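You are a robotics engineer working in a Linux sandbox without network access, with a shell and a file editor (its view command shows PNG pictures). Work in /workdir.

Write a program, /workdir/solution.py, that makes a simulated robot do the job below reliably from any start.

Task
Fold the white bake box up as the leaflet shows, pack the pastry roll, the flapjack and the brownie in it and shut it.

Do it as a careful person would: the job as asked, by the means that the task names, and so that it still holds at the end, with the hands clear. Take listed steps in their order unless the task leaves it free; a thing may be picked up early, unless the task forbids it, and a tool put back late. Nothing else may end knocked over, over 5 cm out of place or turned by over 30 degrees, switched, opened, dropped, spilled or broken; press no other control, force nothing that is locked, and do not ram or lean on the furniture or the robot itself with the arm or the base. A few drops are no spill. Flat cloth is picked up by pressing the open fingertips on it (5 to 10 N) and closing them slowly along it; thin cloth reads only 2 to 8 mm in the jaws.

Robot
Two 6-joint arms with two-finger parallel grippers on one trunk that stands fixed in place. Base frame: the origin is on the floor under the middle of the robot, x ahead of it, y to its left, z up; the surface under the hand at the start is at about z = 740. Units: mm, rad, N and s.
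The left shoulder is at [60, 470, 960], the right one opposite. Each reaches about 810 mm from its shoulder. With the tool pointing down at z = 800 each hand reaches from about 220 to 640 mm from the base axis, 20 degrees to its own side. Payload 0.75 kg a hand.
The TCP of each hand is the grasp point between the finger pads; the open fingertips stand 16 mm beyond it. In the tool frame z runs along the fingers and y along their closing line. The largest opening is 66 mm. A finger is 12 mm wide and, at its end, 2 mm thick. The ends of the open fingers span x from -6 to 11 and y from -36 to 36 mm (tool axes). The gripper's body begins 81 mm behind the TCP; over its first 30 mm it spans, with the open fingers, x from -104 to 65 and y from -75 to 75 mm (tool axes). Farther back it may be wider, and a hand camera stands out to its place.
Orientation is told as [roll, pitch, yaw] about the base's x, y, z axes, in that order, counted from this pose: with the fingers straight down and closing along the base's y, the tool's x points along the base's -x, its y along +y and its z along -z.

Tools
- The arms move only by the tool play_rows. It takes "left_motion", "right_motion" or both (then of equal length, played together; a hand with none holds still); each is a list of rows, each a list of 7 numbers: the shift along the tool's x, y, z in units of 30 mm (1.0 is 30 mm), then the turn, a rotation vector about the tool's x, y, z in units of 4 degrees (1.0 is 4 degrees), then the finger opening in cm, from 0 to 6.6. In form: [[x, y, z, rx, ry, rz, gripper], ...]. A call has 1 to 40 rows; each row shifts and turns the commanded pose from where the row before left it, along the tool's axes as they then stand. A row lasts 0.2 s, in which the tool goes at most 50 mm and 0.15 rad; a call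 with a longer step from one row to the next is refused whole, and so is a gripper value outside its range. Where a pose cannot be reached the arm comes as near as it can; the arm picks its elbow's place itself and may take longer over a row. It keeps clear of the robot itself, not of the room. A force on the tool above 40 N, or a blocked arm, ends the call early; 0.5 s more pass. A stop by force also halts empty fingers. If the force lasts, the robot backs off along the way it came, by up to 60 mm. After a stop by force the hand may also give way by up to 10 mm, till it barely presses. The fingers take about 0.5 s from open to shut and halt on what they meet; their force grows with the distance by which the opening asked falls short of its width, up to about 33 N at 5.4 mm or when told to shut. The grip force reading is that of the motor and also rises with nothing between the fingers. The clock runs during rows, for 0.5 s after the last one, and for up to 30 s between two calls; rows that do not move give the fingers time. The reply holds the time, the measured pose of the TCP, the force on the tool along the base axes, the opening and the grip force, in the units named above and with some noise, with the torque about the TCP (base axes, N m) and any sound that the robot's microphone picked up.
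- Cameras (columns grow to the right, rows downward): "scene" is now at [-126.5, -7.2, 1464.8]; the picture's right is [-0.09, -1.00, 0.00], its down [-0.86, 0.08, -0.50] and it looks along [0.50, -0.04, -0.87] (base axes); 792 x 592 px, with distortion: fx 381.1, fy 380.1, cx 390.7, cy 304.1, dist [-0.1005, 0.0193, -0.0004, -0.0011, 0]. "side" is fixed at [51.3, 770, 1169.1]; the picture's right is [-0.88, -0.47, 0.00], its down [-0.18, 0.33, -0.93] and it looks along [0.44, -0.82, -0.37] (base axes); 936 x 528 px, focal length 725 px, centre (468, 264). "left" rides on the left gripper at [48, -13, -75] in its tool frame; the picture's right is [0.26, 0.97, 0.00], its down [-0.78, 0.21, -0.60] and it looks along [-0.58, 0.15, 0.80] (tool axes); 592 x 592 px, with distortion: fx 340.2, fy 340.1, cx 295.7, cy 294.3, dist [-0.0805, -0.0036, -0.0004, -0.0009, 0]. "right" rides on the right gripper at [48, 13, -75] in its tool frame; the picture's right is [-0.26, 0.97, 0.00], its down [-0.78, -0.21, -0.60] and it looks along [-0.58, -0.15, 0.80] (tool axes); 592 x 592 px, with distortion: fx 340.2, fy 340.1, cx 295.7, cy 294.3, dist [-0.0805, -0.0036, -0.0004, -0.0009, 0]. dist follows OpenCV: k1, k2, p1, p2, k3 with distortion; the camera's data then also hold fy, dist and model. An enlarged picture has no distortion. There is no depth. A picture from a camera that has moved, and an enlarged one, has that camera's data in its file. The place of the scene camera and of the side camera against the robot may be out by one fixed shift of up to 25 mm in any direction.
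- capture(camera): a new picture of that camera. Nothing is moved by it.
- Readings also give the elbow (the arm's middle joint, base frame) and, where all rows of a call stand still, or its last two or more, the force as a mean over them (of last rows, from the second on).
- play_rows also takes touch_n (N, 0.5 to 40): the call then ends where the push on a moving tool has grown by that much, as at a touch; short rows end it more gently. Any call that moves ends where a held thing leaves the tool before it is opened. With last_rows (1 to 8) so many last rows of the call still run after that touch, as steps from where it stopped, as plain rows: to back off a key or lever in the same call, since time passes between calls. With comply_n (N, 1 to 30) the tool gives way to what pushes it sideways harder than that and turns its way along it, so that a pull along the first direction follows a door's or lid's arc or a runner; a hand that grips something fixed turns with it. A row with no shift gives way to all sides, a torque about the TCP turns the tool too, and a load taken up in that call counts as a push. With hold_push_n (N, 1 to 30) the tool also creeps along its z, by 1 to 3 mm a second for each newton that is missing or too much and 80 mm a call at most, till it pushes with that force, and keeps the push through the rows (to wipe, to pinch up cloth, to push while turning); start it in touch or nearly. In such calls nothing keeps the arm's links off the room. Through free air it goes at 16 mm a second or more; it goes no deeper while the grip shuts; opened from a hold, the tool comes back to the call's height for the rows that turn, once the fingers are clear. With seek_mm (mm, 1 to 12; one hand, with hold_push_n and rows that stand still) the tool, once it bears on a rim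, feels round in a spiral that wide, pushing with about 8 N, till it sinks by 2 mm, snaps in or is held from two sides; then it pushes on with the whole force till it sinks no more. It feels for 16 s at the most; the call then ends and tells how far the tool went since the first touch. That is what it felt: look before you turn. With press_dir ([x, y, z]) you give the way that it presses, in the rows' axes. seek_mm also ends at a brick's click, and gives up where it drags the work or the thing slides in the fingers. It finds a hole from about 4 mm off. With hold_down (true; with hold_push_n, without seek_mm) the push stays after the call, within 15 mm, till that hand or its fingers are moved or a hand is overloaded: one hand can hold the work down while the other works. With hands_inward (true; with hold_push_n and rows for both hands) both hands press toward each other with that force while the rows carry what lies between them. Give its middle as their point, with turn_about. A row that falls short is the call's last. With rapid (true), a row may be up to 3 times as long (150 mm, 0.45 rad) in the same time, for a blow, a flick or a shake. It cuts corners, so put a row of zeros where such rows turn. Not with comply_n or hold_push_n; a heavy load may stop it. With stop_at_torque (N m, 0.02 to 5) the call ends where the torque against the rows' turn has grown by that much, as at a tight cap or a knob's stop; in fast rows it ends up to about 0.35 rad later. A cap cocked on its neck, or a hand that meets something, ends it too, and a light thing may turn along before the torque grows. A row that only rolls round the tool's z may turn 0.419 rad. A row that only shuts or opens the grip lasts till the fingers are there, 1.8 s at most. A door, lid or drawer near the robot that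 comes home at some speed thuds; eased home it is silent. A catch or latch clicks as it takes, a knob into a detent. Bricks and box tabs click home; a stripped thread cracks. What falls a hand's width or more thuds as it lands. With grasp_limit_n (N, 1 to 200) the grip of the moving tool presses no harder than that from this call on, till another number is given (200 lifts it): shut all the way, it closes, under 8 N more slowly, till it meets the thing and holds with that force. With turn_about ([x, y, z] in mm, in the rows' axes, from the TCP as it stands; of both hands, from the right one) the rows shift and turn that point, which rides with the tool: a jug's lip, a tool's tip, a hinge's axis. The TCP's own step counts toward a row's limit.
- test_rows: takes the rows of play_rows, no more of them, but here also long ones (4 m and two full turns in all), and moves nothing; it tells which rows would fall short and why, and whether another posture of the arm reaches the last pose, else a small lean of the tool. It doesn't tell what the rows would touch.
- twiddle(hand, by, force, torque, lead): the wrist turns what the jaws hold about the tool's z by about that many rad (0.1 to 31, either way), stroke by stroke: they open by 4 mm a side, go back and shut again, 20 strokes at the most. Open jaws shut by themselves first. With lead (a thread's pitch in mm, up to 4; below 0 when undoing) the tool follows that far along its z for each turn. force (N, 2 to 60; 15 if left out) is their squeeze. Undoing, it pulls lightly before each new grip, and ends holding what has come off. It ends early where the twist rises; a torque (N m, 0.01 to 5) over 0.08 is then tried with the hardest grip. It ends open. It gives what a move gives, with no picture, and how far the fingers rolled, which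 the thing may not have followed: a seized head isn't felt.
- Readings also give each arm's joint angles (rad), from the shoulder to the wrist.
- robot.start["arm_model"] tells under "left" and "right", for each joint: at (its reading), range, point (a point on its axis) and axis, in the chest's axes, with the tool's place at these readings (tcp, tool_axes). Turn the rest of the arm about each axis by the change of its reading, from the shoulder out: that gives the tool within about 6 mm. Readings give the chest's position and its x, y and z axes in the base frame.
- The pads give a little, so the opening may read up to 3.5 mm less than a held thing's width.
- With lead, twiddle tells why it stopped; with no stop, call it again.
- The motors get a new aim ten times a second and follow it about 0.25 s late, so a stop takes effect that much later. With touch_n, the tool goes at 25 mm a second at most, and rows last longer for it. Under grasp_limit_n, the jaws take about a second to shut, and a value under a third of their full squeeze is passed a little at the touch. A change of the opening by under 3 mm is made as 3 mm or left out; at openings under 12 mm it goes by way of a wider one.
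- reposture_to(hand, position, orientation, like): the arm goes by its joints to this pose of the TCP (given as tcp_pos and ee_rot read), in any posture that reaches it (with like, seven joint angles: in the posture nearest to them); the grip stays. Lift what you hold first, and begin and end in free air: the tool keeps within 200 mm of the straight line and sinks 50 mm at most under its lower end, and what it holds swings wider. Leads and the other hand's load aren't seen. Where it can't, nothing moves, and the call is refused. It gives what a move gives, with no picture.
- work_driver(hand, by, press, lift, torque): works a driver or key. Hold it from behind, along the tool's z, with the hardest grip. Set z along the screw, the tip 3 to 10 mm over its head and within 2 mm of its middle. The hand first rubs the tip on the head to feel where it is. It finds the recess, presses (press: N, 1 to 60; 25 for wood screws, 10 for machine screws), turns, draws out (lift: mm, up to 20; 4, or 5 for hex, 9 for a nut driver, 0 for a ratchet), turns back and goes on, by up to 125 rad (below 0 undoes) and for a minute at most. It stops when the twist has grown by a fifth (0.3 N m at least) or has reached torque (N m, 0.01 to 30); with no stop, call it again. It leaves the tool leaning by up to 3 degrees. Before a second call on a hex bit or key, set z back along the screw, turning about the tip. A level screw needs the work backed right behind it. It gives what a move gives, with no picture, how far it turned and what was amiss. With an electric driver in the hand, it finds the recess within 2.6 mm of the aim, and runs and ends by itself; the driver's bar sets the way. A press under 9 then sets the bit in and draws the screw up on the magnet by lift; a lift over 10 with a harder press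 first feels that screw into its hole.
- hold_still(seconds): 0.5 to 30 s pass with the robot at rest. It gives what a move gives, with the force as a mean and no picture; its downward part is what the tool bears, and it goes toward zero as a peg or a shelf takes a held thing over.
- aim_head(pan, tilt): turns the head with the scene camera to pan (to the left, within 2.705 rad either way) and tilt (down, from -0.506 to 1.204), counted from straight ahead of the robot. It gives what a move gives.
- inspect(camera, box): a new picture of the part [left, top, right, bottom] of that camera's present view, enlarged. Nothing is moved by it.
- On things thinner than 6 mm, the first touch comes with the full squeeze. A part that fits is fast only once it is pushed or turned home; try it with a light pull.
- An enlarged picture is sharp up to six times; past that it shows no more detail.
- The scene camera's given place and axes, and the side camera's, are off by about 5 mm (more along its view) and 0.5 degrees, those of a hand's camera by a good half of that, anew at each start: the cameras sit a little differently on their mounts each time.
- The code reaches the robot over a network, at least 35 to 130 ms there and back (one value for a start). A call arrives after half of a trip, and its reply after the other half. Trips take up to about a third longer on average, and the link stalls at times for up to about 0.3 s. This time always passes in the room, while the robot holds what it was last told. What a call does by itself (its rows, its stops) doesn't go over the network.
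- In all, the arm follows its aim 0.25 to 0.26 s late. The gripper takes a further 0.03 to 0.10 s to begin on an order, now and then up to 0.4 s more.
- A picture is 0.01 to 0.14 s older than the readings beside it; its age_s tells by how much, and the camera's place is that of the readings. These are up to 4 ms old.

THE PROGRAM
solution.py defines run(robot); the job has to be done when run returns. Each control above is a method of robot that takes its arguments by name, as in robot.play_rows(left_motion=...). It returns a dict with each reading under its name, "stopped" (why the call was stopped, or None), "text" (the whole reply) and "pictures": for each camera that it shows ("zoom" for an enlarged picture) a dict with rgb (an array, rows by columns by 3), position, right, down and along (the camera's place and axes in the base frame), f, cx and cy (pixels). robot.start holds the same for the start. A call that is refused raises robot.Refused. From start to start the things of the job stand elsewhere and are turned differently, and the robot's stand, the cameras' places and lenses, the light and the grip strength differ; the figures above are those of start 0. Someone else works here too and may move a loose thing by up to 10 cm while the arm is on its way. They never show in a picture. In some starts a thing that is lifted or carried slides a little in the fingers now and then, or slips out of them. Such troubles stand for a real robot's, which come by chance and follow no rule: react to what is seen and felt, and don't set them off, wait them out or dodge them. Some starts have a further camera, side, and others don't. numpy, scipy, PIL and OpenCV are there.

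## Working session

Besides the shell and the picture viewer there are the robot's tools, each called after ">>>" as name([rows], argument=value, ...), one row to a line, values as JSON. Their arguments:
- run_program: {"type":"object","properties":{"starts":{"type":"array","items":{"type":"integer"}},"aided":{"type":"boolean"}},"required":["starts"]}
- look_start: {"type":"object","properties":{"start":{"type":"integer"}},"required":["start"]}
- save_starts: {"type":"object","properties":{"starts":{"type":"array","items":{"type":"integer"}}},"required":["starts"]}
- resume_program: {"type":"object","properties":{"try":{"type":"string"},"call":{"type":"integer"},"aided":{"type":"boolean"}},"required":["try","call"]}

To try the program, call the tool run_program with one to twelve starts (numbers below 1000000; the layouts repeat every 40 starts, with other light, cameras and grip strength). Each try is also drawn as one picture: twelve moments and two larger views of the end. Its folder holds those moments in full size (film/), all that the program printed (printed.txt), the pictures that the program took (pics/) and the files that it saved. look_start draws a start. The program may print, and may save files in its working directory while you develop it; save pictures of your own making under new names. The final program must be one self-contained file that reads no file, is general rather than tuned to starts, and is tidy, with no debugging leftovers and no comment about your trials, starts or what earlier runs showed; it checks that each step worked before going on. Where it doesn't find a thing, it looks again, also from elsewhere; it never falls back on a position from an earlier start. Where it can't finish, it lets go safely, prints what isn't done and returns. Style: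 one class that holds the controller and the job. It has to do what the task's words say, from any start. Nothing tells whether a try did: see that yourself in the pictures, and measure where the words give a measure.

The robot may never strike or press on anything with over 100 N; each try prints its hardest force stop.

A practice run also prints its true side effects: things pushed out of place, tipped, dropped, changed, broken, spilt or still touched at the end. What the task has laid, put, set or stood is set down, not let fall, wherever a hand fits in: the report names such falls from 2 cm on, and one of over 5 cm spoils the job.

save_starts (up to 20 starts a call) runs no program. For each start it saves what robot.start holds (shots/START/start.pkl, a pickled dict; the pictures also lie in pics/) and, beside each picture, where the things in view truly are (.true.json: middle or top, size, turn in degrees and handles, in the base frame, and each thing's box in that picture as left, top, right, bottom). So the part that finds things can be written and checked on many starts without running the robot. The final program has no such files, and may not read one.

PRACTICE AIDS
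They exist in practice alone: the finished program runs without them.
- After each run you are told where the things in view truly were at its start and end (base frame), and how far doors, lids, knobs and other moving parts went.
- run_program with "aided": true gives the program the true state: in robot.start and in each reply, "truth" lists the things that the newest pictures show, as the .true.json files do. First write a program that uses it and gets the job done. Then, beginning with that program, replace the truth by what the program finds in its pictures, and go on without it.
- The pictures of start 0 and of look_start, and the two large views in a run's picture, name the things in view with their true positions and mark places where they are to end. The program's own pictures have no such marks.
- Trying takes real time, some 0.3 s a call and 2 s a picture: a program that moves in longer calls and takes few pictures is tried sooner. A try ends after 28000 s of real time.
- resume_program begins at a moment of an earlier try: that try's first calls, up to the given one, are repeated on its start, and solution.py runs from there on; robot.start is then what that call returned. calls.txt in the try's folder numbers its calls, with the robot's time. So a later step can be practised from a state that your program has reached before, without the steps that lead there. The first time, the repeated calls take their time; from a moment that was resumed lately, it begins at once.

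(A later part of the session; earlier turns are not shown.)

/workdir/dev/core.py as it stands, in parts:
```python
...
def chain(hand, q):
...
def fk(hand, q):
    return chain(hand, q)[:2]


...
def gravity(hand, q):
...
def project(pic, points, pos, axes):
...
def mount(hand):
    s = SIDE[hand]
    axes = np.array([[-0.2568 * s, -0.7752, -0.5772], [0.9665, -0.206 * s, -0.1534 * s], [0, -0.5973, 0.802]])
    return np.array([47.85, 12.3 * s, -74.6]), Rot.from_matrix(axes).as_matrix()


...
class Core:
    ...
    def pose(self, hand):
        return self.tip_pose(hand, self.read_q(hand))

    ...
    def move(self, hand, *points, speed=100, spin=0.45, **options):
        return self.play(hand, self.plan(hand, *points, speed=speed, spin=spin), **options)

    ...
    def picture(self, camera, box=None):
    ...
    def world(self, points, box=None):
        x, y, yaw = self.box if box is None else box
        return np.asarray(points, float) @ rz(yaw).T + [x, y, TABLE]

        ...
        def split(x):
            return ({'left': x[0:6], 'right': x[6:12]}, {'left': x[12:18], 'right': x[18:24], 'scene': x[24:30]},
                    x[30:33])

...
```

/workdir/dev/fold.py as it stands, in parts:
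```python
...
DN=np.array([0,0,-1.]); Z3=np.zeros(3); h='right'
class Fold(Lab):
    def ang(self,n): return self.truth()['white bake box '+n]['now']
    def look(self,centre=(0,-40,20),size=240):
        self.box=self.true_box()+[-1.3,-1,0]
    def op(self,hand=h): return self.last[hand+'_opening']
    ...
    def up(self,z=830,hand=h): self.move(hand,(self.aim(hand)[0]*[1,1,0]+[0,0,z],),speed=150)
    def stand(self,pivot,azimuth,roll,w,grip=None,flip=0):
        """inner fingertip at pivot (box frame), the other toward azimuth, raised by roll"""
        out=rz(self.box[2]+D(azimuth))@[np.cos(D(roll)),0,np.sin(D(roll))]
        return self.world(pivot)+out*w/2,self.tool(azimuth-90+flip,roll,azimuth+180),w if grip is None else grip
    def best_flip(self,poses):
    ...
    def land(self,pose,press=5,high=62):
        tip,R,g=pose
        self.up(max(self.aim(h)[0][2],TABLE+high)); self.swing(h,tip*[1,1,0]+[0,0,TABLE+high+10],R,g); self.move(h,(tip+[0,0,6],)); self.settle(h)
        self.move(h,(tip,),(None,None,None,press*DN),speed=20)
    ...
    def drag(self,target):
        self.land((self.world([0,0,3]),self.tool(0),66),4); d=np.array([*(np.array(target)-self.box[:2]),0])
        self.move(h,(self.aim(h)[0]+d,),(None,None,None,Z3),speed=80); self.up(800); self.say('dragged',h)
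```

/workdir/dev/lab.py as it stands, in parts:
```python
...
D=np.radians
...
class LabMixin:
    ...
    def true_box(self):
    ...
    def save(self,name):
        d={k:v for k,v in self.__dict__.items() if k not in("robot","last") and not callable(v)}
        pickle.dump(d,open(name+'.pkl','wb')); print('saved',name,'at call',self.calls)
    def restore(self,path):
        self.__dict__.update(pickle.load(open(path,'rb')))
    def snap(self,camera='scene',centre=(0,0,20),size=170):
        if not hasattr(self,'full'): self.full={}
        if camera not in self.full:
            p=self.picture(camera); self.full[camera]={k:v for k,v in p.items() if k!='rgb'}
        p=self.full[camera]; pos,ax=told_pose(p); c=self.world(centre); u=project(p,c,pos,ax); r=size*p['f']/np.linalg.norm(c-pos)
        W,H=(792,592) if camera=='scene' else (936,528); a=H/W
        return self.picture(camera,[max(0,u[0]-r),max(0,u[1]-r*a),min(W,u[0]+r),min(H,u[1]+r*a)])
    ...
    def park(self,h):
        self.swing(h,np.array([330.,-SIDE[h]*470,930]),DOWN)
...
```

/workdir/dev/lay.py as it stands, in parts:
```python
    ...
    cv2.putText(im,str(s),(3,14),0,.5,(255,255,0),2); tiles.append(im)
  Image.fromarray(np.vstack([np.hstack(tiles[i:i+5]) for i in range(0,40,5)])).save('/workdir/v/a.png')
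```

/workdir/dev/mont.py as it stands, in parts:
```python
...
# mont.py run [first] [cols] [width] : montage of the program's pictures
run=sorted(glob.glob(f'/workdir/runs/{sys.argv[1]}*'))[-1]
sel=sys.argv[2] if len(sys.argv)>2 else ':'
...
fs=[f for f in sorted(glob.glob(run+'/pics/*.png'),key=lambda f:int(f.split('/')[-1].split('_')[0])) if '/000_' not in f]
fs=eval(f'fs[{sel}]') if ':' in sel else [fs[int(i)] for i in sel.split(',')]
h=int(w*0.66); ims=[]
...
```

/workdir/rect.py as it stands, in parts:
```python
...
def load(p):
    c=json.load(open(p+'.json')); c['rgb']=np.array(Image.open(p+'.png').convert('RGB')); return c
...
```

View /workdir/runs/021_start16/film.png

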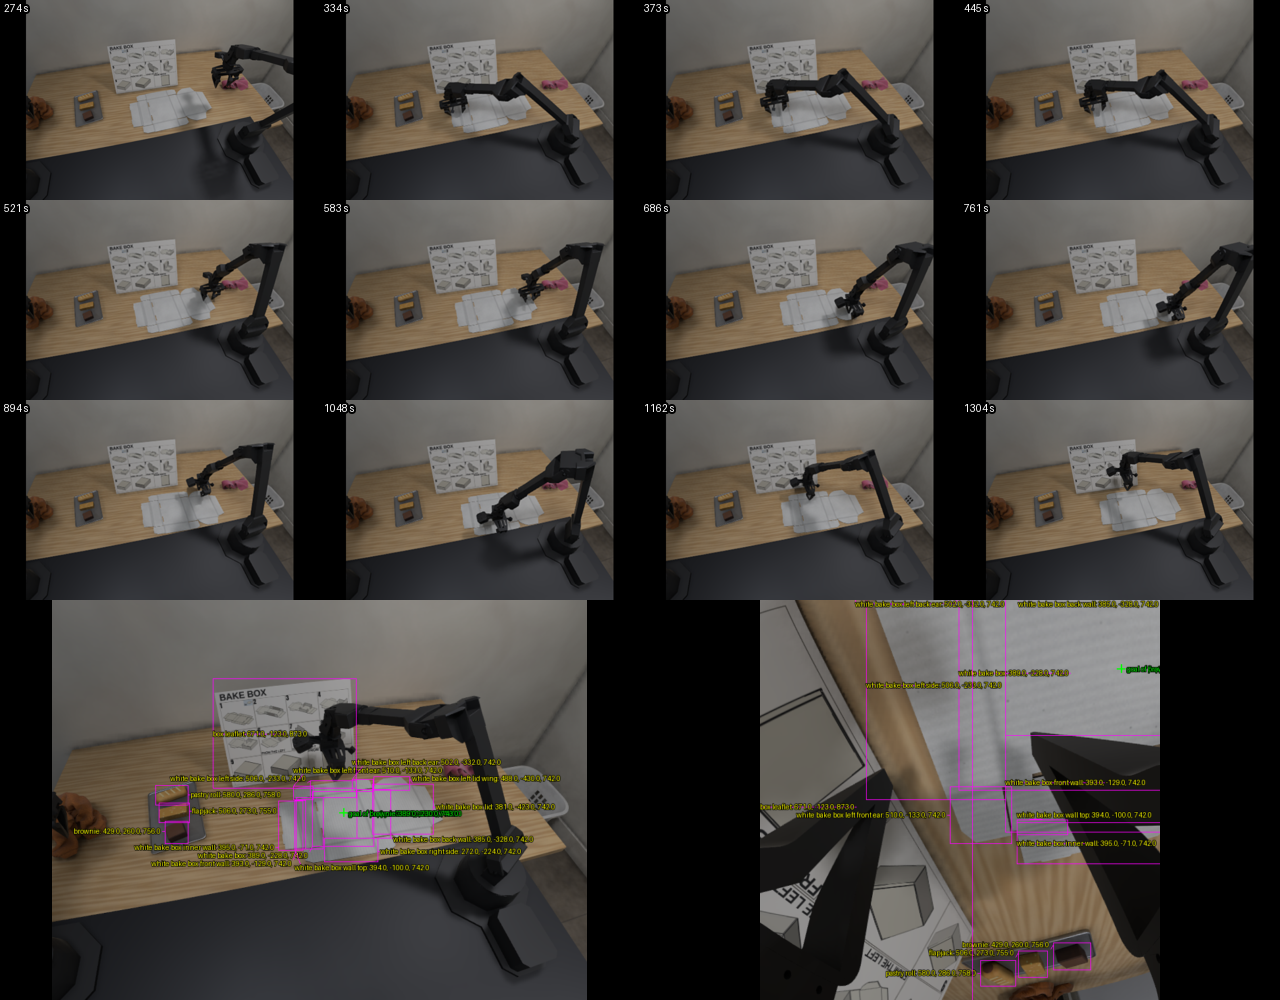

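```bash
cd /workdir; python3 -c "
import pickle,sys,numpy as np
sys.path.insert(0,'dev')
from core import *
np.set_printoptions(precision=1,suppress=True,linewidth=200)
L=pickle.load(open('runs/021_start16/log.pkl','rb'))
for l in L:
  if 412<=l['call']<=450 or 500<=l['call']<=528:
    p,R=fk(l['h'],l['q']); g,_=fk(l['h'],l['goal'])
    print(l['call'],l['n'],int(l['load'][2]),'F',np.array(l['F']).round(),'g',g.round(),'e',p-g,'eq',((l['q']-l['goal'])*1000).round(),'sl',l['slide'].round().astype(int))
d=pickle.load(open('runs/021_start16/x.pkl','rb')); print(d['bias']['right']*1000, np.degrees(d['offset']['right']))
"
```

```text
412 2 0 F [15.  0. -7.] g [ 463. -448.  765.] e [ 0.9  1.6 -0.2] eq [ 4.  4. -6.  0.  5.  5.] sl [-1 -1  1  1 -1  1]
413 2 0 F [16.  1. -6.] g [ 463. -448.  765.] e [-0.4  1.1 -0.5] eq [ 3.  1.  1. -2. -2. 11.] sl [-1 -1  1  1 -1  1]
414 2 0 F [10.  0. -8.] g [ 463. -448.  765.] e [-0.3 -0.3 -0.5] eq [-0.  1.  1. -2. -2. 11.] sl [-1 -1  1  1 -1  1]
415 5 -7 F [ 6.  0. 20.] g [ 463. -448.  759.] e [-1.5 -0.6 -1.2] eq [-1.  1.  4. -1. -1.  8.] sl [-1  1  1  1 -1  0]
416 3 -7 F [ 5.  2. 21.] g [ 463. -448.  759.] e [-2.  -0.6 -1.4] eq [-1.  1.  5. -1. -1.  8.] sl [-1  1  1  1 -1  0]
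417 7 -7 F [16. -2.  0.] g [ 460. -449.  763.] e [-3.5  1.5 -1. ] eq [  8.  -1.   6. -13.   4.  17.] sl [ 1 -1  1 -1 -1  1]
418 5 -7 F [-9.  2. 16.] g [ 463. -448.  759.] e [-3.1  1.6 -1.1] eq [ 4.  2.  3. -0.  8.  7.] sl [-1  1 -1  1  1 -1]
419 5 0 F [-1.  0. -9.] g [ 463. -448.  769.] e [2.1 1.  0.4] eq [ 2.  2. -6.  0.  0.  8.] sl [-1 -1 -1  1  1 -1]
420 2 0 F [-3.  0. -9.] g [ 463. -448.  827.] e [2.4 0.4 0.9] eq [-0.  3. -9.  2.  3. 10.] sl [-1 -1 -1  1  1  0]
421 28 0 F [13. -0. -1.] g [ 332. -470.  947.] e [2.6 0.8 4.5] eq [  6.   4. -20.  -4.  18.   9.] sl [-1 -1  1 -1  1  1]
423 1 0 F [12. -1. -1.] g [ 332. -470.  947.] e [2.4 0.8 4.7] eq [  6.   2. -19.  -4.  18.   9.] sl [-1 -1  1 -1  1  1]
425 40 0 F [ 1. -0.  6.] g [ 248. -229.  829.] e [ 0.6  0.3 -3.2] eq [ 10.  22. -16. -25.  18.  20.] sl [ 1  1  1 -1 -1 -1]
426 4 0 F [3. 3. 5.] g [ 249. -229.  764.] e [-1.7 -0.1  2.7] eq [ 12.  -3. -12. -21.  36.  20.] sl [ 1  1  1 -1 -1  1]
427 2 0 F [3. 3. 6.] g [ 249. -229.  764.] e [-1.8 -0.3  2.3] eq [ 12.  -2. -11. -21.  34.  20.] sl [-1  1  1  1 -1 -1]
428 2 0 F [2. 2. 6.] g [ 249. -229.  764.] e [-1.9 -0.4  2.1] eq [ 12.  -1. -11. -21.  33.  20.] sl [-1  1  1  1 -1 -1]
429 2 0 F [2. 2. 6.] g [ 249. -229.  764.] e [-2.3 -0.9  1.8] eq [ 13.  -1.  -9. -22.  34.  21.] sl [-1  1  1  1 -1 -1]
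430 2 0 F [2. 2. 6.] g [ 249. -229.  764.] e [-2.4 -1.   1.7] eq [ 12.  -1.  -9. -21.  34.  21.] sl [-1  1  1  1 -1 -1]
431 5 -7 F [0. 0. 4.] g [ 249. -229.  758.] e [-2.6 -1.1  7.7] eq [ 13. -21.  -8. -19.  53.  18.] sl [-1  1  1  0 -1  0]
432 3 -7 F [3. 4. 4.] g [ 249. -229.  758.] e [-2.4 -0.7  7. ] eq [ 16. -19.  -7. -29.  47.  32.] sl [-1  1  1  0 -1  0]
433 17 -7 F [-9. -9.  3.] g [ 251. -228.  763.] e [ 1.3  9.2 11.4] eq [ 22. -10. -47. -27.  73.  38.] sl [-1  1 -1  1  1 -1]
434 4 -7 F [ 8.  9. -8.] g [ 252. -229.  759.] e [-5.   7.9  9.9] eq [ 38. -22. -20. -24.  53.  29.] sl [ 1 -1  1 -1 -1  1]
435 5 0 F [-2. -2. -9.] g [ 252. -229.  769.] e [-10.    3.7  13.5] eq [ 41. -33. -19. -15.  91.  12.] sl [ 1 -1  1  1  1 -1]
436 1 0 F [2. 3. 7.] g [ 249. -229.  764.] e [-4.9  8.  13.1] eq [ 39. -35. -14. -27.  51.  25.] sl [ 1  1  1 -1 -1  1]
437 2 0 F [0. 0. 5.] g [ 249. -229.  764.] e [-2.5  2.6  7.4] eq [ 20. -19. -11. -20.  41.  20.] sl [-1  1  1  1 -1 -1]
438 2 0 F [1. 4. 6.] g [ 249. -229.  764.] e [-2.5 -0.2  5. ] eq [ 11. -14.  -4.  -9.  33.   8.] sl [-1  1  1  1 -1 -1]
439 2 0 F [1. 0. 6.] g [ 249. -229.  764.] e [-2.3 -2.1  2.6] eq [ 2. -7. -4.  3. 30.  3.] sl [-1  1  1  1 -1 -1]
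440 2 0 F [-0.  1.  5.] g [ 249. -229.  764.] e [-2.4 -2.2  2.5] eq [ 2. -7. -3.  3. 30.  5.] sl [-1  1  1  1 -1 -1]
441 5 -7 F [-1.  1.  5.] g [ 249. -229.  758.] e [-2.4 -2.   8.5] eq [  2. -27.  -3.   6.  49.   1.] sl [-1  1  1 -1 -1  1]
442 3 -7 F [1. 2. 5.] g [ 249. -229.  758.] e [-2.2 -2.   8.2] eq [  4. -26.  -1.  -2.  43.  12.] sl [-1  1  1 -1 -1  1]
443 19 -7 F [-9. -9.  3.] g [ 251. -228.  763.] e [ 3.9  9.4 14.4] eq [  3.  -9. -62.  -1. 101.  20.] sl [-1  1 -1  1  1 -1]
444 5 -7 F [ 8.  9. -7.] g [ 252. -229.  758.] e [-3.1 10.9 19.8] eq [ 30. -60.  -8.   1.  42.  -4.] sl [ 1 -1  1 -1 -1  1]
445 5 0 F [ -1.  -2. -10.] g [ 252. -229.  768.] e [-11.5   1.8  22.3] eq [ 32. -68.  -8.  13. 108. -11.] sl [ 1 -1  1  1  1 -1]
446 1 0 F [-7. -8.  2.] g [ 249. -229.  765.] e [ 6.7 12.8 20.8] eq [  7. -29. -71.   6. 115.   4.] sl [-1  1 -1  1  1 -1]
447 2 0 F [3. 6. 4.] g [ 249. -229.  765.] e [ 1.3 -0.3  9.3] eq [  1. -25.  -9. -14.  43.  -0.] sl [-1  1  1 -1 -1 -1]
448 2 0 F [3. 3. 5.] g [ 249. -229.  765.] e [-0.4 -0.8  8. ] eq [ -2. -25.  -2.   6.  33.   0.] sl [-1  1  1  1 -1 -1]
449 2 0 F [4. 3. 6.] g [ 249. -229.  765.] e [-7.8  4.   6.2] eq [ 31. -22.   3.  -8.  22.  -4.] sl [ 1  1  1 -1 -1 -1]
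450 2 0 F [-6. -8.  4.] g [ 249. -229.  765.] e [13.4 19.4  9.1] eq [  6.   1. -58.  -8.  13.   9.] sl [-1  1 -1  1 -1 -1]
500 1 0 F [ 1.  1. -9.] g [ 332. -470.  947.] e [11.8 25.4 34. ] eq [  28.  -13. -104.   91.   97.    3.] sl [-1 -1 -1  1  1  1]
502 49 0 F [-18.  -9.   1.] g [ 481. -240.  829.] e [24.1 29.2 -1.7] eq [  10.   63. -110.   53.  -33.  -18.] sl [ 1  1 -1  1 -1 -1]
503 4 0 F [ 6.  2. 12.] g [ 481. -240.  765.] e [ 1.1 18.1 -6.3] eq [ 14.  20. -12.  56. -42. -25.] sl [ 1  1  1  1 -1 -1]
504 2 0 F [ 0.  1. -8.] g [ 481. -240.  765.] e [-10.1  10.8  24.3] eq [ 14. -38. -20.  42.  92.  -7.] sl [-1 -1  1 -1  1  1]
505 2 0 F [ 4.  2. 18.] g [ 481. -240.  765.] e [-2.9 11.7 -7.2] eq [ 12.  15.  -0.  36. -29.  -4.] sl [-1  1  1 -1 -1  1]
506 2 0 F [-4. -2. -8.] g [ 481. -240.  765.] e [-10.3   2.3  19.2] eq [  4. -33.  -9.  26.  89.  -4.] sl [-1 -1  1 -1  1  1]
507 2 0 F [5. 3. 8.] g [ 481. -240.  765.] e [-1.5  2.2 -7. ] eq [ -0.   8.  13.  19. -32. -11.] sl [-1  1  1 -1 -1  1]
508 5 -7 F [14.  5. 28.] g [ 481. -240.  759.] e [-0.9  2.1 -0.8] eq [ -3.  -9.  22.  25. -33. -16.] sl [-1  1  1 -1 -1  1]
509 3 -7 F [ 4.  1. 33.] g [ 481. -240.  759.] e [-5.2  2.2 -1.5] eq [ -0. -10.  27.  28. -22. -14.] sl [-1  1  1 -1 -1  1]
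510 17 -7 F [15.  8. -6.] g [ 479. -241.  763.] e [-3.3  6.8  5.4] eq [  6. -23.  24.  32. -28. -28.] sl [ 1 -1  1 -1 -1  1]
511 4 -7 F [-18. -10.  15.] g [ 478. -240.  759.] e [-2.8  5.9  2.3] eq [ -2.  18. -43.  43.  63.  -7.] sl [-1  1 -1  1  1 -1]
512 5 0 F [-4. -1. -8.] g [ 478. -240.  769.] e [16.7 15.5 31.7] eq [ -4. -14. -98.  43.  81. -15.] sl [-1 -1 -1  1  1 -1]
513 1 0 F [-18.  -9.   4.] g [ 485. -241.  764.] e [ 3.  12.4  7.9] eq [  1.  21. -71.  50.  70.  -8.] sl [-1  1 -1  1  1 -1]
514 2 0 F [18.  9. -7.] g [ 485. -241.  764.] e [10.8  8.7 15.6] eq [  1. -28.  -7.  16. -27. -10.] sl [-1 -1  1 -1 -1 -1]
515 2 0 F [4. 4. 4.] g [ 485. -241.  764.] e [-15.9  -4.9  -1.2] eq [  0.  -2.  15.  15.  57. -23.] sl [-1  1  1 -1  1 -1]
516 2 0 F [-16.  -7.   4.] g [ 485. -241.  764.] e [21.8 11.2  6.1] eq [ -1.  22. -71.   3. -14.  -9.] sl [-1  1 -1 -1 -1  1]
517 2 0 F [16. 10. -8.] g [ 485. -241.  764.] e [-0.4 -0.5 12.5] eq [ -1. -13. -24.  -1.  59.  -7.] sl [-1 -1  1 -1  1  1]
518 5 -7 F [11.  4. 18.] g [ 485. -241.  758.] e [ 1.3  0.7 -1. ] eq [ -1.  -0.   4.   5. -15. -10.] sl [-1  1  1 -1 -1  1]
519 3 -7 F [ 8.  3. 16.] g [ 485. -241.  758.] e [ 0.8  0.2 -0.9] eq [ -3.  -2.   8.   7. -16. -10.] sl [-1  1  1 -1 -1  1]
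520 19 -7 F [15.  8. -6.] g [ 483. -242.  763.] e [-4.8  4.8  1.1] eq [  8.  -9.  12.  21.  -7. -36.] sl [ 1 -1  1 -1 -1  1]
521 5 -7 F [-17.  -8.  10.] g [ 483. -241.  758.] e [-3.   5.1  3.4] eq [ -1.  10. -31.  35.  52.   0.] sl [-1  1 -1  1  1 -1]
522 5 0 F [-3. -2. -8.] g [ 483. -241.  768.] e [14.1 12.9 26.2] eq [ -4. -10. -83.  37.  68.  -6.] sl [-1 -1 -1  1  1 -1]
523 1 0 F [4. 2. 5.] g [ 486. -238.  765.] e [21.9 17.  19. ] eq [  7.   1. -78.   7.   5. -14.] sl [ 1  1 -1 -1 -1 -1]
524 2 0 F [6. 5. 2.] g [ 486. -238.  765.] e [-0.6  3.  -2.3] eq [  5.   2.   4.   2. -15. -10.] sl [-1  1  1 -1 -1  1]
525 2 0 F [-3. -1. -8.] g [ 486. -238.  765.] e [13.7  3.5 22.1] eq [ -7.  -8. -73.  -0.  71. -10.] sl [-1 -1 -1 -1  1  1]
526 2 0 F [4. 3. 4.] g [ 486. -238.  765.] e [2.1 3.8 3.9] eq [  5.  -3. -10.  -1.   3. -12.] sl [ 1  1  1 -1 -1  1]
527 2 0 F [5. 3. 5.] g [ 486. -238.  765.] e [-1.4  0.9  0.1] eq [ 3. -3.  5.  0. -2. -3.] sl [-1  1  1 -1 -1  1]
528 5 -7 F [ 7.  4. 17.] g [ 486. -238.  759.] e [-2.4 -1.9 -1. ] eq [ -2.  -7.  18.   2. -13.  -7.] sl [-1  1  1 -1 -1  1]
[[ -77.2  106.5  111.   -25.6 -132.7  -17.7]
 [ -78.4  113.2  107.2  -22.7 -137.5  -22.3]] [ 0.6 -0.1  0.3 -1.1 -1.   2. ]
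```

```bash
cd /workdir; cat > dev/an10.py <<'E'
import pickle,sys,numpy as np
sys.path.insert(0,'dev')
from core import *
np.set_printoptions(precision=1,suppress=True,linewidth=200)
L=[l for l in pickle.load(open('runs/021_start16/log.pkl','rb')) if l['call']<420]
A=[];b=[]
for l in L:
    p,tool,pts,ax=chain('right',l['q']); J=np.vstack([np.cross(ax,(p-pts)/1000).T,ax.T]); M=-np.linalg.inv(J.T)[:3]
    g=gravity('right',l['q'])
    A.append(np.hstack([M*(l['sent']-l['q']),(M*g)[:,1:5],M[:,1:3]])); b.append(l['F'])
A=np.vstack(A); b=np.concatenate(b); x=np.linalg.lstsq(A,b,rcond=None)[0]; print(x,np.std(A@x-b),np.std(b))
print((A@x).reshape(-1,3)[5:25].T); print(b.reshape(-1,3)[5:25].T); print([int(l['load'][2]) for l in L[5:25]])
E
python3 dev/an10.py; cat dev/an7.py | head -30
```

```text
[ 20.5  69.3  72.2  92.5 -42.5 -11.8   0.5  -0.3  46.2   2.8  -1.2   1.7] 6.6047124444410334 9.42019003530874
[[-11.3  -0.4  -0.3  -8.   -7.4   3.7 -15.6   6.9   0.6  14.9  17.6  15.8  11.5  -1.4  -0.9   4.5 -11.9   2.4   7.9  -9.1]
 [-15.7  -1.1  -1.1 -11.4 -10.7   4.6 -21.4   8.7   0.1  19.2  22.6  20.2  14.6  -2.7  -1.9   5.7 -16.5   2.7  10.  -12.7]
 [  5.6  -0.1   0.5   8.6   8.4   1.2   9.9  -1.6   3.3  -2.9  -3.   -2.8  -1.8   8.1   8.    1.4   8.6  -0.8  -1.4   5.2]]
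[[-16.3   4.9  17.5  -3.8  -6.8   9.9 -12.9   2.2 -14.2  -1.5  18.3  18.8  17.9   5.8  -2.4  14.2 -13.9  -2.8  15.9 -10.7]
 [-21.9   7.6  22.9  -6.8 -10.3  15.8 -16.2   2.6 -19.9  -0.7  23.6  24.6  23.    6.6  -2.6  19.5 -18.5  -3.8  22.3 -15.3]
 [  3.4  -6.6  -7.2  18.6  18.4   3.7  17.   -7.5   4.2  -5.9  -5.7  -5.8  -6.1  18.2  15.9   1.8  15.4  -6.7  -6.7   4. ]]
[0, 0, 0, -7, -7, -7, -7, 0, 0, 0, 0, 0, 0, -7, -7, -7, -7, 0, 0, 0]
import pickle,sys; sys.path.insert(0,'dev'); sys.path.insert(0,'.')
from kin import *; from vis0 import *
np.set_printoptions(precision=2,suppress=True,linewidth=200)
d=pickle.load(open('shots/0/start.pkl','rb')); c=d['pictures']['right']
cR=np.array([[-0.2568, -0.7752, -0.5772], [0.9665, -0.2055, -0.1539], [0.0007, -0.5973, 0.802]]); cp=np.array([48+2.4,13-1.3,-75.3-2.5])
def px(u,v): return np.array([u,v])/3+[130,140]-1/3
for a,b in (((834,166),(200,320)),((840,256),(237,394))):
    def res(x): return np.r_[project(c,x[:3]+[0,33,0],cp,cR)-px(*a),project(c,x[:3]-[0,33,0],cp,cR)-px(*b)]
    o=least_squares(res,[0,0,16.]); print(o.x,o.fun)
def onplane(p,n,d0):
    o=least_squares(lambda x:np.r_[project(c,x,cp,cR)-p,x@n-d0],[0,0,16.]); return o.x
for p in ((848,162),(1108,191),(1108,295),(1108,750)):
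    print(p,[onplane(px(*p),np.array([0,0,1.]),z) for z in (16,0,-10,-20)])
for p in ((0,420),(0,490),(175,778)):
    print(p,[onplane(px(*p),np.array([0,0,1.]),z) for z in (16,0,-10,-20)])
print('closed',onplane(px(503,1024-780),np.array([0,0,1.]),16))
```

```bash
cd /workdir; cat > dev/an10.py <<'E'
import pickle,sys,numpy as np
sys.path.insert(0,'dev')
from core import *
np.set_printoptions(precision=1,suppress=True,linewidth=200)
for run,lo,hi in(('018',0,146),('018',146,193),('018',196,280),('021',0,200),('021',200,280),('021',280,350)):
  L=[l for l in pickle.load(open(f'runs/{run}_start16/log.pkl','rb')) if lo<l['call']<hi]
  A=[];b=[]
  for l in L:
    p,tool,pts,ax=chain('right',l['q']); J=np.vstack([np.cross(ax,(p-pts)/1000).T,ax.T]); M=-np.linalg.inv(J.T)[:3]
    g=gravity('right',l['q'])
    A.append(np.hstack([M*(l['sent']-l['q']),M])); b.append(l['F'])
  A=np.vstack(A); b=np.concatenate(b); lam=np.r_[[1e-3]*6,[.1]*6]; x=np.linalg.lstsq(np.vstack([A,np.diag(lam)]),np.r_[b,np.zeros(12)],rcond=None)[0]; print(x,np.std(A@x-b),np.std(b))
L=[l for l in pickle.load(open(f'runs/021_start16/log.pkl','rb')) if 124<l['call']<165]
for l in L:
    p,tool,pts,ax=chain('right',l['q']); J=np.cross(ax,(p-pts)/1000)
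    print(l['call'],l['n'],l['load'][2],'tau',-J@l['F'],'dq',((l['sent']-l['q'])*1000).round(),l['slide'].round())
E
python3 dev/an10.py
```

```text
[ 170.1   99.4   68.8 -539.4   51.6  -27.7    3.2    3.2    0.8   -2.9   -0.2   -3.9] 6.698599100757748 12.389526146173699
[110.8 158.9 166.6 -10.5 -38.2 -20.6  -0.4   2.2   2.2  -0.    0.1  -0.1] 3.2574649473332546 8.955947395446223
[ 36.9 113.9 123.2 -15.9 -72.7   3.9   1.4   3.7   0.7  -1.8   0.1  -1.4] 5.853308790172947 10.017028753672573
[  68.3   83.6   79.9  155.6 -134.8   -7.6   27.3   -4.7   -7.8   -3.    -9.   -27.8] 7.573550813023029 12.72274086473159
[ 59.3 147.8 203.9 276.8  -7.2 -35.1  -0.7   4.6   2.8   3.1   2.8   0.4] 2.8988397309882634 8.291968738612693
[ 31.9  63.2 140.3  35.4 -81.6 -18.1  -7.4  -7.1  -7.1   6.1  -8.1   7.3] 4.953959785415549 7.107717037420989
125 4 0.0 tau [0.2 3.3 2.9 0.1 1.2 0. ] dq [  6.   2. -12.  -0.   1.   3.] [ 1.  1.  1. -1. -1.  1.]
126 2 0.0 tau [ 0.5 -1.1 -3.9  0.2 -3.3  0. ] dq [  7.  -1. -25.   1.   3.   2.] [ 1.  1. -1.  1. -1.  1.]
127 2 0.0 tau [ 0.1 -3.5 -7.4  0.  -5.5 -0. ] dq [  6.  -4. -19.   0.   3.   1.] [ 1.  1. -1.  1. -1.  1.]
128 2 0.0 tau [-0.4 -1.9  0.9 -0.1  1.8  0. ] dq [  6. -53. -15.  -0.   5.   1.] [ 1. -1. -1.  1. -1.  1.]
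129 2 0.0 tau [0.1 1.6 6.8 0.  5.8 0. ] dq [  6. -48. -13.   3.   5.  -0.] [ 1. -1.  1.  1. -1.  1.]
130 5 -7.0 tau [ 0.6  8.8  2.6  0.2 -1.7 -0. ] dq [ 5. 24.  5.  3. -6. -2.] [ 1.  1.  1.  1. -1.  1.]
131 3 -7.0 tau [ 0.4  7.7  1.2  0.2 -2.7  0. ] dq [ 4. 23.  6.  4. -6. -3.] [ 1.  1.  1.  1. -1.  1.]
132 17 -7.0 tau [-0.9  5.7  7.2 -0.6  3.7 -0. ] dq [ -5. -27.  14.   6. -12. -14.] [-1. -1.  1.  1. -1. -1.]
133 4 -7.0 tau [-0.3  5.3 -1.8 -0.1 -4.3  0. ] dq [  4.  29. -15.  -1.   3.  -2.] [ 1.  1. -1. -1.  1.  1.]
134 5 0.0 tau [ 0.1 -3.6 -1.   0.   0.7  0. ] dq [  3. -62.   0.  -1.  -2.  -4.] [ 1. -1. -1. -1.  1.  1.]
135 1 0.0 tau [ 0.3 -2.4 -6.1  0.1 -4.9  0. ] dq [  4. -15.  10.  -4. -13.  -3.] [ 1.  1. -1. -1.  1.  1.]
136 2 0.0 tau [-0.4 -3.6 -2.  -0.2 -0.2  0. ] dq [  1. -64.  21.   1. -18.   0.] [-1. -1.  1. -1. -1.  1.]
137 2 0.0 tau [0.2 2.6 7.3 0.1 6.  0. ] dq [  6. -66.  26.   5. -17.  -2.] [ 1. -1.  1.  1. -1.  1.]
138 2 0.0 tau [ 0.1  2.7  7.6  0.1  6.2 -0. ] dq [  4. -65.  23.   7. -16.  -5.] [ 1. -1.  1.  1. -1.  1.]
139 2 0.0 tau [0.3 2.3 7.1 0.1 5.9 0. ] dq [  4. -60.  14.   6.  -9.  -5.] [ 1. -1.  1.  1. -1.  1.]
140 5 -7.0 tau [ 0.4 11.9  7.6  0.2  1.6  0. ] dq [ 5. 22. 21.  0. -8. -3.] [ 1.  1.  1.  1. -1.  1.]
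141 3 -7.0 tau [-0.2  8.2  3.2 -0.1 -0.9 -0. ] dq [ 5. 21. 22.  0. -8. -3.] [ 1.  1.  1.  1. -1.  1.]
142 19 -7.0 tau [-0.3  5.8  8.6 -0.5  4.8 -0. ] dq [ -2. -28.  15.   4.  -8.  -5.] [-1. -1.  1.  1. -1. -1.]
143 5 -7.0 tau [ 0.   3.9 -3.   0.  -4.8  0. ] dq [ 4. 22. -6. -2. -3.  3.] [ 1.  1. -1. -1.  1.  1.]
144 5 0.0 tau [ 0.  -4.6 -3.3 -0.  -0.9 -0. ] dq [  4. -55.  -8.   2.  -2.  -1.] [ 1. -1. -1. -1.  1.  1.]
145 1 0.0 tau [-0.5  1.5  6.7 -0.2  5.5  0. ] dq [  1. -54.  10.   5. -11.  -7.] [-1. -1.  1.  1. -1. -1.]
146 2 0.0 tau [ 0.4 -1.4 -4.7  0.1 -3.7  0. ] dq [  3.  -3. -13.   4.  -3.  -7.] [ 1.  1. -1.  1.  1. -1.]
147 2 0.0 tau [-0.6  0.9 -0.6 -0.2 -1.   0. ] dq [ -1.  -2. -16.   3.   5.  -4.] [-1.  1. -1.  1.  1. -1.]
148 2 0.0 tau [-0.  -3.2 -7.1  0.  -5.1 -0. ] dq [  1.  -6. -12.   2.   1.  -3.] [-1.  1. -1.  1.  1. -1.]
149 2 0.0 tau [ 0.  -3.1 -0.1  0.   1.3 -0. ] dq [  1. -55.  -6.   1.  -5.  -3.] [-1. -1. -1. -1.  1. -1.]
150 5 -7.0 tau [-0.1 10.4  6.3 -0.1  1.1 -0. ] dq [ 1. 17. 10.  1. -5. -1.] [-1.  1. -1. -1. -1. -1.]
151 3 -7.0 tau [ 0.3  8.   2.4  0.1 -1.5 -0. ] dq [ 3. 17.  9.  3. -9. -2.] [-1.  1. -1. -1. -1. -1.]
152 16 -7.0 tau [ 0.5  6.3  7.4 -0.2  3.5 -0. ] dq [  4. -32.  30.  10. -28.  -7.] [-1. -1.  1.  1. -1. -1.]
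153 4 -7.0 tau [ 0.2  5.8 -2.5  0.1 -5.  -0. ] dq [  7.  19.   7.  -1. -12.   1.] [ 1.  1. -1. -1.  1.  1.]
154 5 0.0 tau [ 0.2 -0.8  2.9  0.1  3.1  0. ] dq [  2. -50.  -8.   3.   2.  -9.] [ 1. -1. -1. -1.  1.  1.]
155 1 0.0 tau [ 0.  -3.5 -7.1 -0.  -5.2  0. ] dq [ -1.  -2. -22.   5.   6.  -9.] [ 1.  1. -1. -1.  1.  1.]
156 2 0.0 tau [ 0.1 -3.4 -7.2  0.  -5.4  0. ] dq [ -3.  -8. -13.   4.   0. -12.] [-1.  1. -1.  1.  1. -1.]
157 2 0.0 tau [-0.2  2.4  7.3 -0.   5.8  0. ] dq [ -3. -50.  -3.   4.  -2.  -9.] [-1. -1.  1.  1. -1. -1.]
158 2 0.0 tau [-0.2 -2.8 -6.3 -0.1 -4.7  0. ] dq [ -2.  -4. -18.   4.   5.  -8.] [-1.  1. -1.  1.  1. -1.]
159 2 0.0 tau [-0.2 -3.4 -7.  -0.1 -5.2 -0. ] dq [ -1.  -6. -14.   3.   2.  -8.] [-1.  1. -1.  1.  1. -1.]
160 5 -8.0 tau [-0.7  9.4  3.9 -0.2 -0.8  0. ] dq [  0.  16.  19.   2. -14.  -6.] [-1.  1. -1.  1. -1. -1.]
161 3 -8.0 tau [-1.   9.   2.5 -0.3 -1.9 -0. ] dq [  1.  16.  19.   5. -17.  -6.] [-1.  1. -1.  1. -1. -1.]
162 17 -8.0 tau [ 0.3  7.7  9.7 -0.3  5.  -0. ] dq [  0. -27.  32.   5. -18.  -3.] [-1. -1.  1.  1. -1. -1.]
163 4 -8.0 tau [-0.   5.7 -2.2 -0.  -4.9  0. ] dq [  4.  18.  13.   6. -13.  -1.] [ 1.  1. -1. -1.  1.  1.]
164 5 0.0 tau [ 0.2 -4.5 -3.1  0.1 -0.8  0. ] dq [  3. -67.   7.   3.  -7.  -2.] [ 1. -1. -1. -1.  1.  1.]
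```

```bash
cd /workdir; cat > dev/an10.py <<'E'
import pickle,sys,numpy as np
sys.path.insert(0,'dev')
from core import *
np.set_printoptions(precision=1,suppress=True,linewidth=200)
L=[l for l in pickle.load(open(f'runs/021_start16/log.pkl','rb')) if 124<l['call']<150 or 290<l['call']<310]
for l in L:
    p,tool,pts,ax=chain('right',l['q']); J=np.cross(ax,(pts[3]-pts)/1000)
    print(l['call'],l['n'],l['load'][2],'tau',(-J@l['F'])[:3],'dq',((l['sent']-l['q'])*1000).round()[[0,1,2,4]],l['slide'].round()[[0,1,2,4]], ((l['q']-l['goal'])*1000).round()[[0,1,2,4]])
print(gravity('right',L[0]['q']),gravity('right',L[-1]['q']))
E
python3 dev/an10.py
```

```text
125 4 0.0 tau [0.3 2.2 1.7] dq [  6.   2. -12.   1.] [ 1.  1.  1. -1.] [-6. -9. 13.  1.]
126 2 0.0 tau [ 0.5  2.2 -0.7] dq [  7.  -1. -25.   3.] [ 1.  1. -1. -1.] [-3. -0. 14. -2.]
127 2 0.0 tau [ 0.1  2.  -1.9] dq [  6.  -4. -19.   3.] [ 1.  1. -1. -1.] [-1.  3. -1. -1.]
128 2 0.0 tau [-0.4 -3.8 -0.9] dq [  6. -53. -15.   5.] [ 1. -1. -1. -1.] [-1.  1. -4. -3.]
129 2 0.0 tau [ 0.1 -4.2  1. ] dq [  6. -48. -13.   5.] [ 1. -1.  1. -1.] [-1. -4.  6. -4.]
130 5 -7.0 tau [ 0.6 10.5  4.4] dq [ 5. 24.  5. -6.] [ 1.  1.  1. -1.] [1. 3. 0. 7.]
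131 3 -7.0 tau [ 0.4 10.4  3.8] dq [ 4. 23.  6. -6.] [ 1.  1.  1. -1.] [ 1.  4. -1.  7.]
132 17 -7.0 tau [-1.2  2.   3.5] dq [ -5. -27.  14. -12.] [-1. -1.  1. -1.] [ 2.  7. -8. 15.]
133 4 -7.0 tau [-0.3  9.6  2.5] dq [  4.  29. -15.   3.] [ 1.  1. -1.  1.] [ 1. -2. 10. -3.]
134 5 0.0 tau [ 0.1 -4.3 -1.8] dq [  3. -62.   0.  -2.] [ 1. -1. -1.  1.] [  3.  10. -17.   4.]
135 1 0.0 tau [ 0.3  2.5 -1.2] dq [  4. -15.  10. -13.] [ 1.  1. -1.  1.] [  2.  12. -27.  14.]
136 2 0.0 tau [-0.4 -3.4 -1.8] dq [  1. -64.  21. -18.] [-1. -1.  1. -1.] [ -4.  13. -28.  19.]
137 2 0.0 tau [ 0.3 -3.5  1.3] dq [  6. -66.  26. -17.] [ 1. -1.  1. -1.] [ -2.   7. -24.  10.]
138 2 0.0 tau [ 0.2 -3.5  1.4] dq [  4. -65.  23. -16.] [ 1. -1.  1. -1.] [  1.   1. -12.   3.]
139 2 0.0 tau [ 0.3 -3.6  1.2] dq [  4. -60.  14.  -9.] [ 1. -1.  1. -1.] [ 1. -5.  5. -6.]
140 5 -7.0 tau [ 0.4 10.4  6. ] dq [ 5. 22. 21. -8.] [ 1.  1.  1. -1.] [ 0. -2.  9. -8.]
141 3 -7.0 tau [-0.2  9.   4.1] dq [ 5. 21. 22. -8.] [ 1.  1.  1. -1.] [ 0. -2.  7. -7.]
142 19 -7.0 tau [-0.7  1.   3.8] dq [ -2. -28.  15.  -8.] [-1. -1.  1. -1.] [ 1. -5. 16. -6.]
143 5 -7.0 tau [-0.   8.7  1.8] dq [ 4. 22. -6. -3.] [ 1.  1. -1.  1.] [ 2. -2. 10. -5.]
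144 5 0.0 tau [ 0.  -3.7 -2.4] dq [  4. -55.  -8.  -2.] [ 1. -1. -1.  1.] [ 2. -9. -0. -6.]
145 1 0.0 tau [-0.5 -4.   1.2] dq [  1. -54.  10. -11.] [-1. -1.  1. -1.] [ -1. -10.   8.  -4.]
146 2 0.0 tau [ 0.4  2.4 -1. ] dq [  3.  -3. -13.  -3.] [ 1.  1. -1.  1.] [ 2. -7.  5. -4.]
147 2 0.0 tau [-0.6  1.8  0.4] dq [ -1.  -2. -16.   5.] [-1.  1. -1.  1.] [ 1. -3.  5. -9.]
148 2 0.0 tau [ 0.   1.9 -2. ] dq [  1.  -6. -12.   1.] [-1.  1. -1.  1.] [-1.  3. -2.  0.]
149 2 0.0 tau [ 0.  -4.4 -1.5] dq [  1. -55.  -6.  -5.] [-1. -1. -1.  1.] [-1. -3. -8.  6.]
291 5 -7.0 tau [0.6 3.7 2. ] dq [ -6.  17.  11. -12.] [ 1.  1.  1. -1.] [ 5.  0.  3. -1.]
292 3 -7.0 tau [0.2 4.8 2.9] dq [-5. 17. 10. -7.] [ 1.  1.  1. -1.] [ 4.  1.  5. -5.]
293 19 -7.0 tau [ 0.   3.8 -1.3] dq [-4. 16. -8.  8.] [-1.  1. -1.  1.] [  0.   1.   8. -12.]
294 5 -7.0 tau [-0.2  0.1  2.3] dq [  0. -13.   7.  -9.] [ 1. -1.  1. -1.] [-2. -1.  8. -4.]
295 5 0.0 tau [ 0.2 -2.4  0.7] dq [ -2. -20.   0.   3.] [ 1. -1.  1.  1.] [ 0. -6.  8. -5.]
296 1 0.0 tau [-0.3  0.7 -2.6] dq [ -2.  12. -10.  -1.] [ 0.  1. -1.  1.] [-0. -6.  6. -1.]
297 2 0.0 tau [ 0.1  0.8 -2.5] dq [ -2.  14. -11.  -2.] [ 0.  1. -1.  1.] [-0. -4.  4.  1.]
298 2 0.0 tau [ 0.   1.2 -2. ] dq [ -3.   9. -12.  -2.] [ 0.  1. -1.  1.] [ 0.  3.  2. -0.]
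299 2 0.0 tau [-0.3 -2.3 -0.5] dq [ -2. -22.  -9.  -2.] [ 0. -1. -1.  1.] [ 0. -5. -0.  0.]
300 2 0.0 tau [-0.1  1.1 -1.6] dq [-2. 13. -8. -5.] [ 0.  1. -1.  1.] [-1. -3. -1.  4.]
301 5 -7.0 tau [0.2 4.7 0.4] dq [-5. 15.  1. -6.] [ 0.  1. -1. -1.] [ 3.  7. -5. -7.]
302 3 -7.0 tau [0.3 4.6 1.1] dq [-3. 14.  2. -1.] [ 0.  1. -1. -1.] [  1.   8.  -7. -12.]
303 16 -7.0 tau [ 0.4  3.5 -0.6] dq [-5. 16. -2.  2.] [-1.  1. -1.  1.] [ 1.  5. -4. -6.]
304 4 -7.0 tau [0.7 1.1 3.6] dq [-3. -7. 11. -8.] [ 1. -1.  1. -1.] [ 1. -5.  4. -5.]
305 5 0.0 tau [ 0.3 -2.6 -0.2] dq [ -9. -24.   3.  -4.] [ 1. -1.  1.  1.] [7. 1. 3. 2.]
306 1 0.0 tau [0.4 1.3 1.8] dq [ -6.  11.  10. -16.] [ 1.  1.  1. -1.] [ 5. -4.  0.  3.]
307 2 0.0 tau [-0.3  1.2  0.9] dq [-9.  6.  6. -9.] [-1.  1.  1. -1.] [ 5.  5.  4. -5.]
308 2 0.0 tau [-0.3 -1.8 -1.2] dq [ -6. -27.  -1.  -8.] [-1. -1. -1.  1.] [-2.  4. -9.  6.]
309 2 0.0 tau [ 0.5 -2.4  1.8] dq [ -4. -23.  14. -11.] [ 1. -1.  1. -1.] [-0. -2. -7.  0.]
[ 0.   9.   3.3  0.1  0.  -0. ] [ 0.   3.4  1.2 -0.   0.  -0. ]
```

```bash
cd /workdir; cat > solution.py <<'E'
import sys; sys.path.insert(0,'/workdir/dev')
from fold import *
def run(robot):
    j=Fold(robot); j.restore('/workdir/runs/014_start16/drag.pkl')
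    j.park(h); j.snap('scene',(0,-60,0),300); full=j.picture(h)
    for name,origin,az,L,F,N in (('left lid wing',(86.8,-210),0,42.7,5,7),('left lid wing',(86.8,-210),0,42.7,10,7),('lid flap',(0,-263.2),-90,42.3,5,7),('lid flap',(0,-263.2),-90,42.3,10,7)):
        j.park(h); j.picture('scene'); j.look(); s=name+':'
        w0=min(66,L+16); u=rz(D(az))@EX; P=np.array([*origin,3.])+u*(L+4-w0); U=rz(j.box[2])@u
        f=j.best_flip(lambda f:[j.stand(P,az,r,w,flip=f) for r,w in((0,66),(25,50),(35,40))])
        S=lambda r,w,g=None:j.stand(P,az,r,w,g,f)
        def A(): 
            p,R=j.pose(h); e=p-j.aim(h)[0]; sg=np.sign(R[:,1]@U); o=R[:,1]*sg; w=j.op()
            at,turned=mount(h); c=project(full,np.array([3.8,sg*w/2,16.3]),at,turned)
            b=j.true_box()
            out=f" [{j.ang(name):.0f} w{w:.1f} f{j.last['right_finger_force']:.0f} r{np.degrees(np.arcsin(o[2])):.1f} A{(p+o*w/2-j.world([*origin,0]))@U:.1f},{(p+o*w/2)[2]-740:.1f} B{(p-o*w/2-j.world([*origin,0]))@U:.1f},{(p-o*w/2)[2]-740:.1f} Fz{j.last['right_contact_force'][2]:.0f} box{(b-j.box)[:2]@U[:2]:.0f}]"
            j.picture(h,[c[0]-48,c[1]-48,c[0]+48,c[1]+48]); return out
        r0=-np.degrees(2.3/w0); j.land(S(r0,w0),N); s+=A()
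        j.move(h,(None,None,w0-11),(None,),(None,),grasp_limit_n=F); w=j.op(); P=P+u*(w0-w)/2; s+=A()
        for r in (-1,0.5,2,5):
            j.move(h,S(r,w,w-6),spin=0.05); s+='\n'+A()
        w=j.op(); j.move(h,(*S(r0,w,w-4),N*DN),spin=0.2); j.move(h,(None,None,w0),(None,None,None,Z3),(j.aim(h)[0]+[0,0,10],),grasp_limit_n=200)
        j.up(810); print(s)
E
cat > dev/m2.py <<'E'
import sys,glob,numpy as np,cv2
from PIL import Image
run=sorted(glob.glob(f'/workdir/runs/{sys.argv[1]}*'))[-1]; cols=int(sys.argv[2]); w=int(sys.argv[3]); sel=sys.argv[4] if len(sys.argv)>4 else ':'
fs=[f for f in sorted(glob.glob(run+'/pics/*zoom*.png'),key=lambda f:int(f.split('/')[-1].split('_')[0]))]
fs=eval(f'fs[{sel}]'); ims=[]
for f in fs:
    im=np.array(Image.open(f).convert('RGB')); im=(255*np.clip(im/np.percentile(im,99.5),0,1)**0.6).astype(np.uint8)
    im=cv2.resize(im,(w,w*im.shape[0]//im.shape[1]),interpolation=cv2.INTER_AREA); cv2.putText(im,f.split('/')[-1][:3],(3,14),0,.45,(255,0,0),1); ims.append(im)
H=max(i.shape[0] for i in ims); ims=[np.pad(i,((0,H-i.shape[0]),(0,0),(0,0))) for i in ims]
while len(ims)%cols: ims.append(ims[0]*0)
Image.fromarray(np.vstack([np.hstack(ims[i:i+cols]) for i in range(0,len(ims),cols)])).save('/workdir/v/a.png'); print(len(fs))
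E
```

```text
(no output)
```

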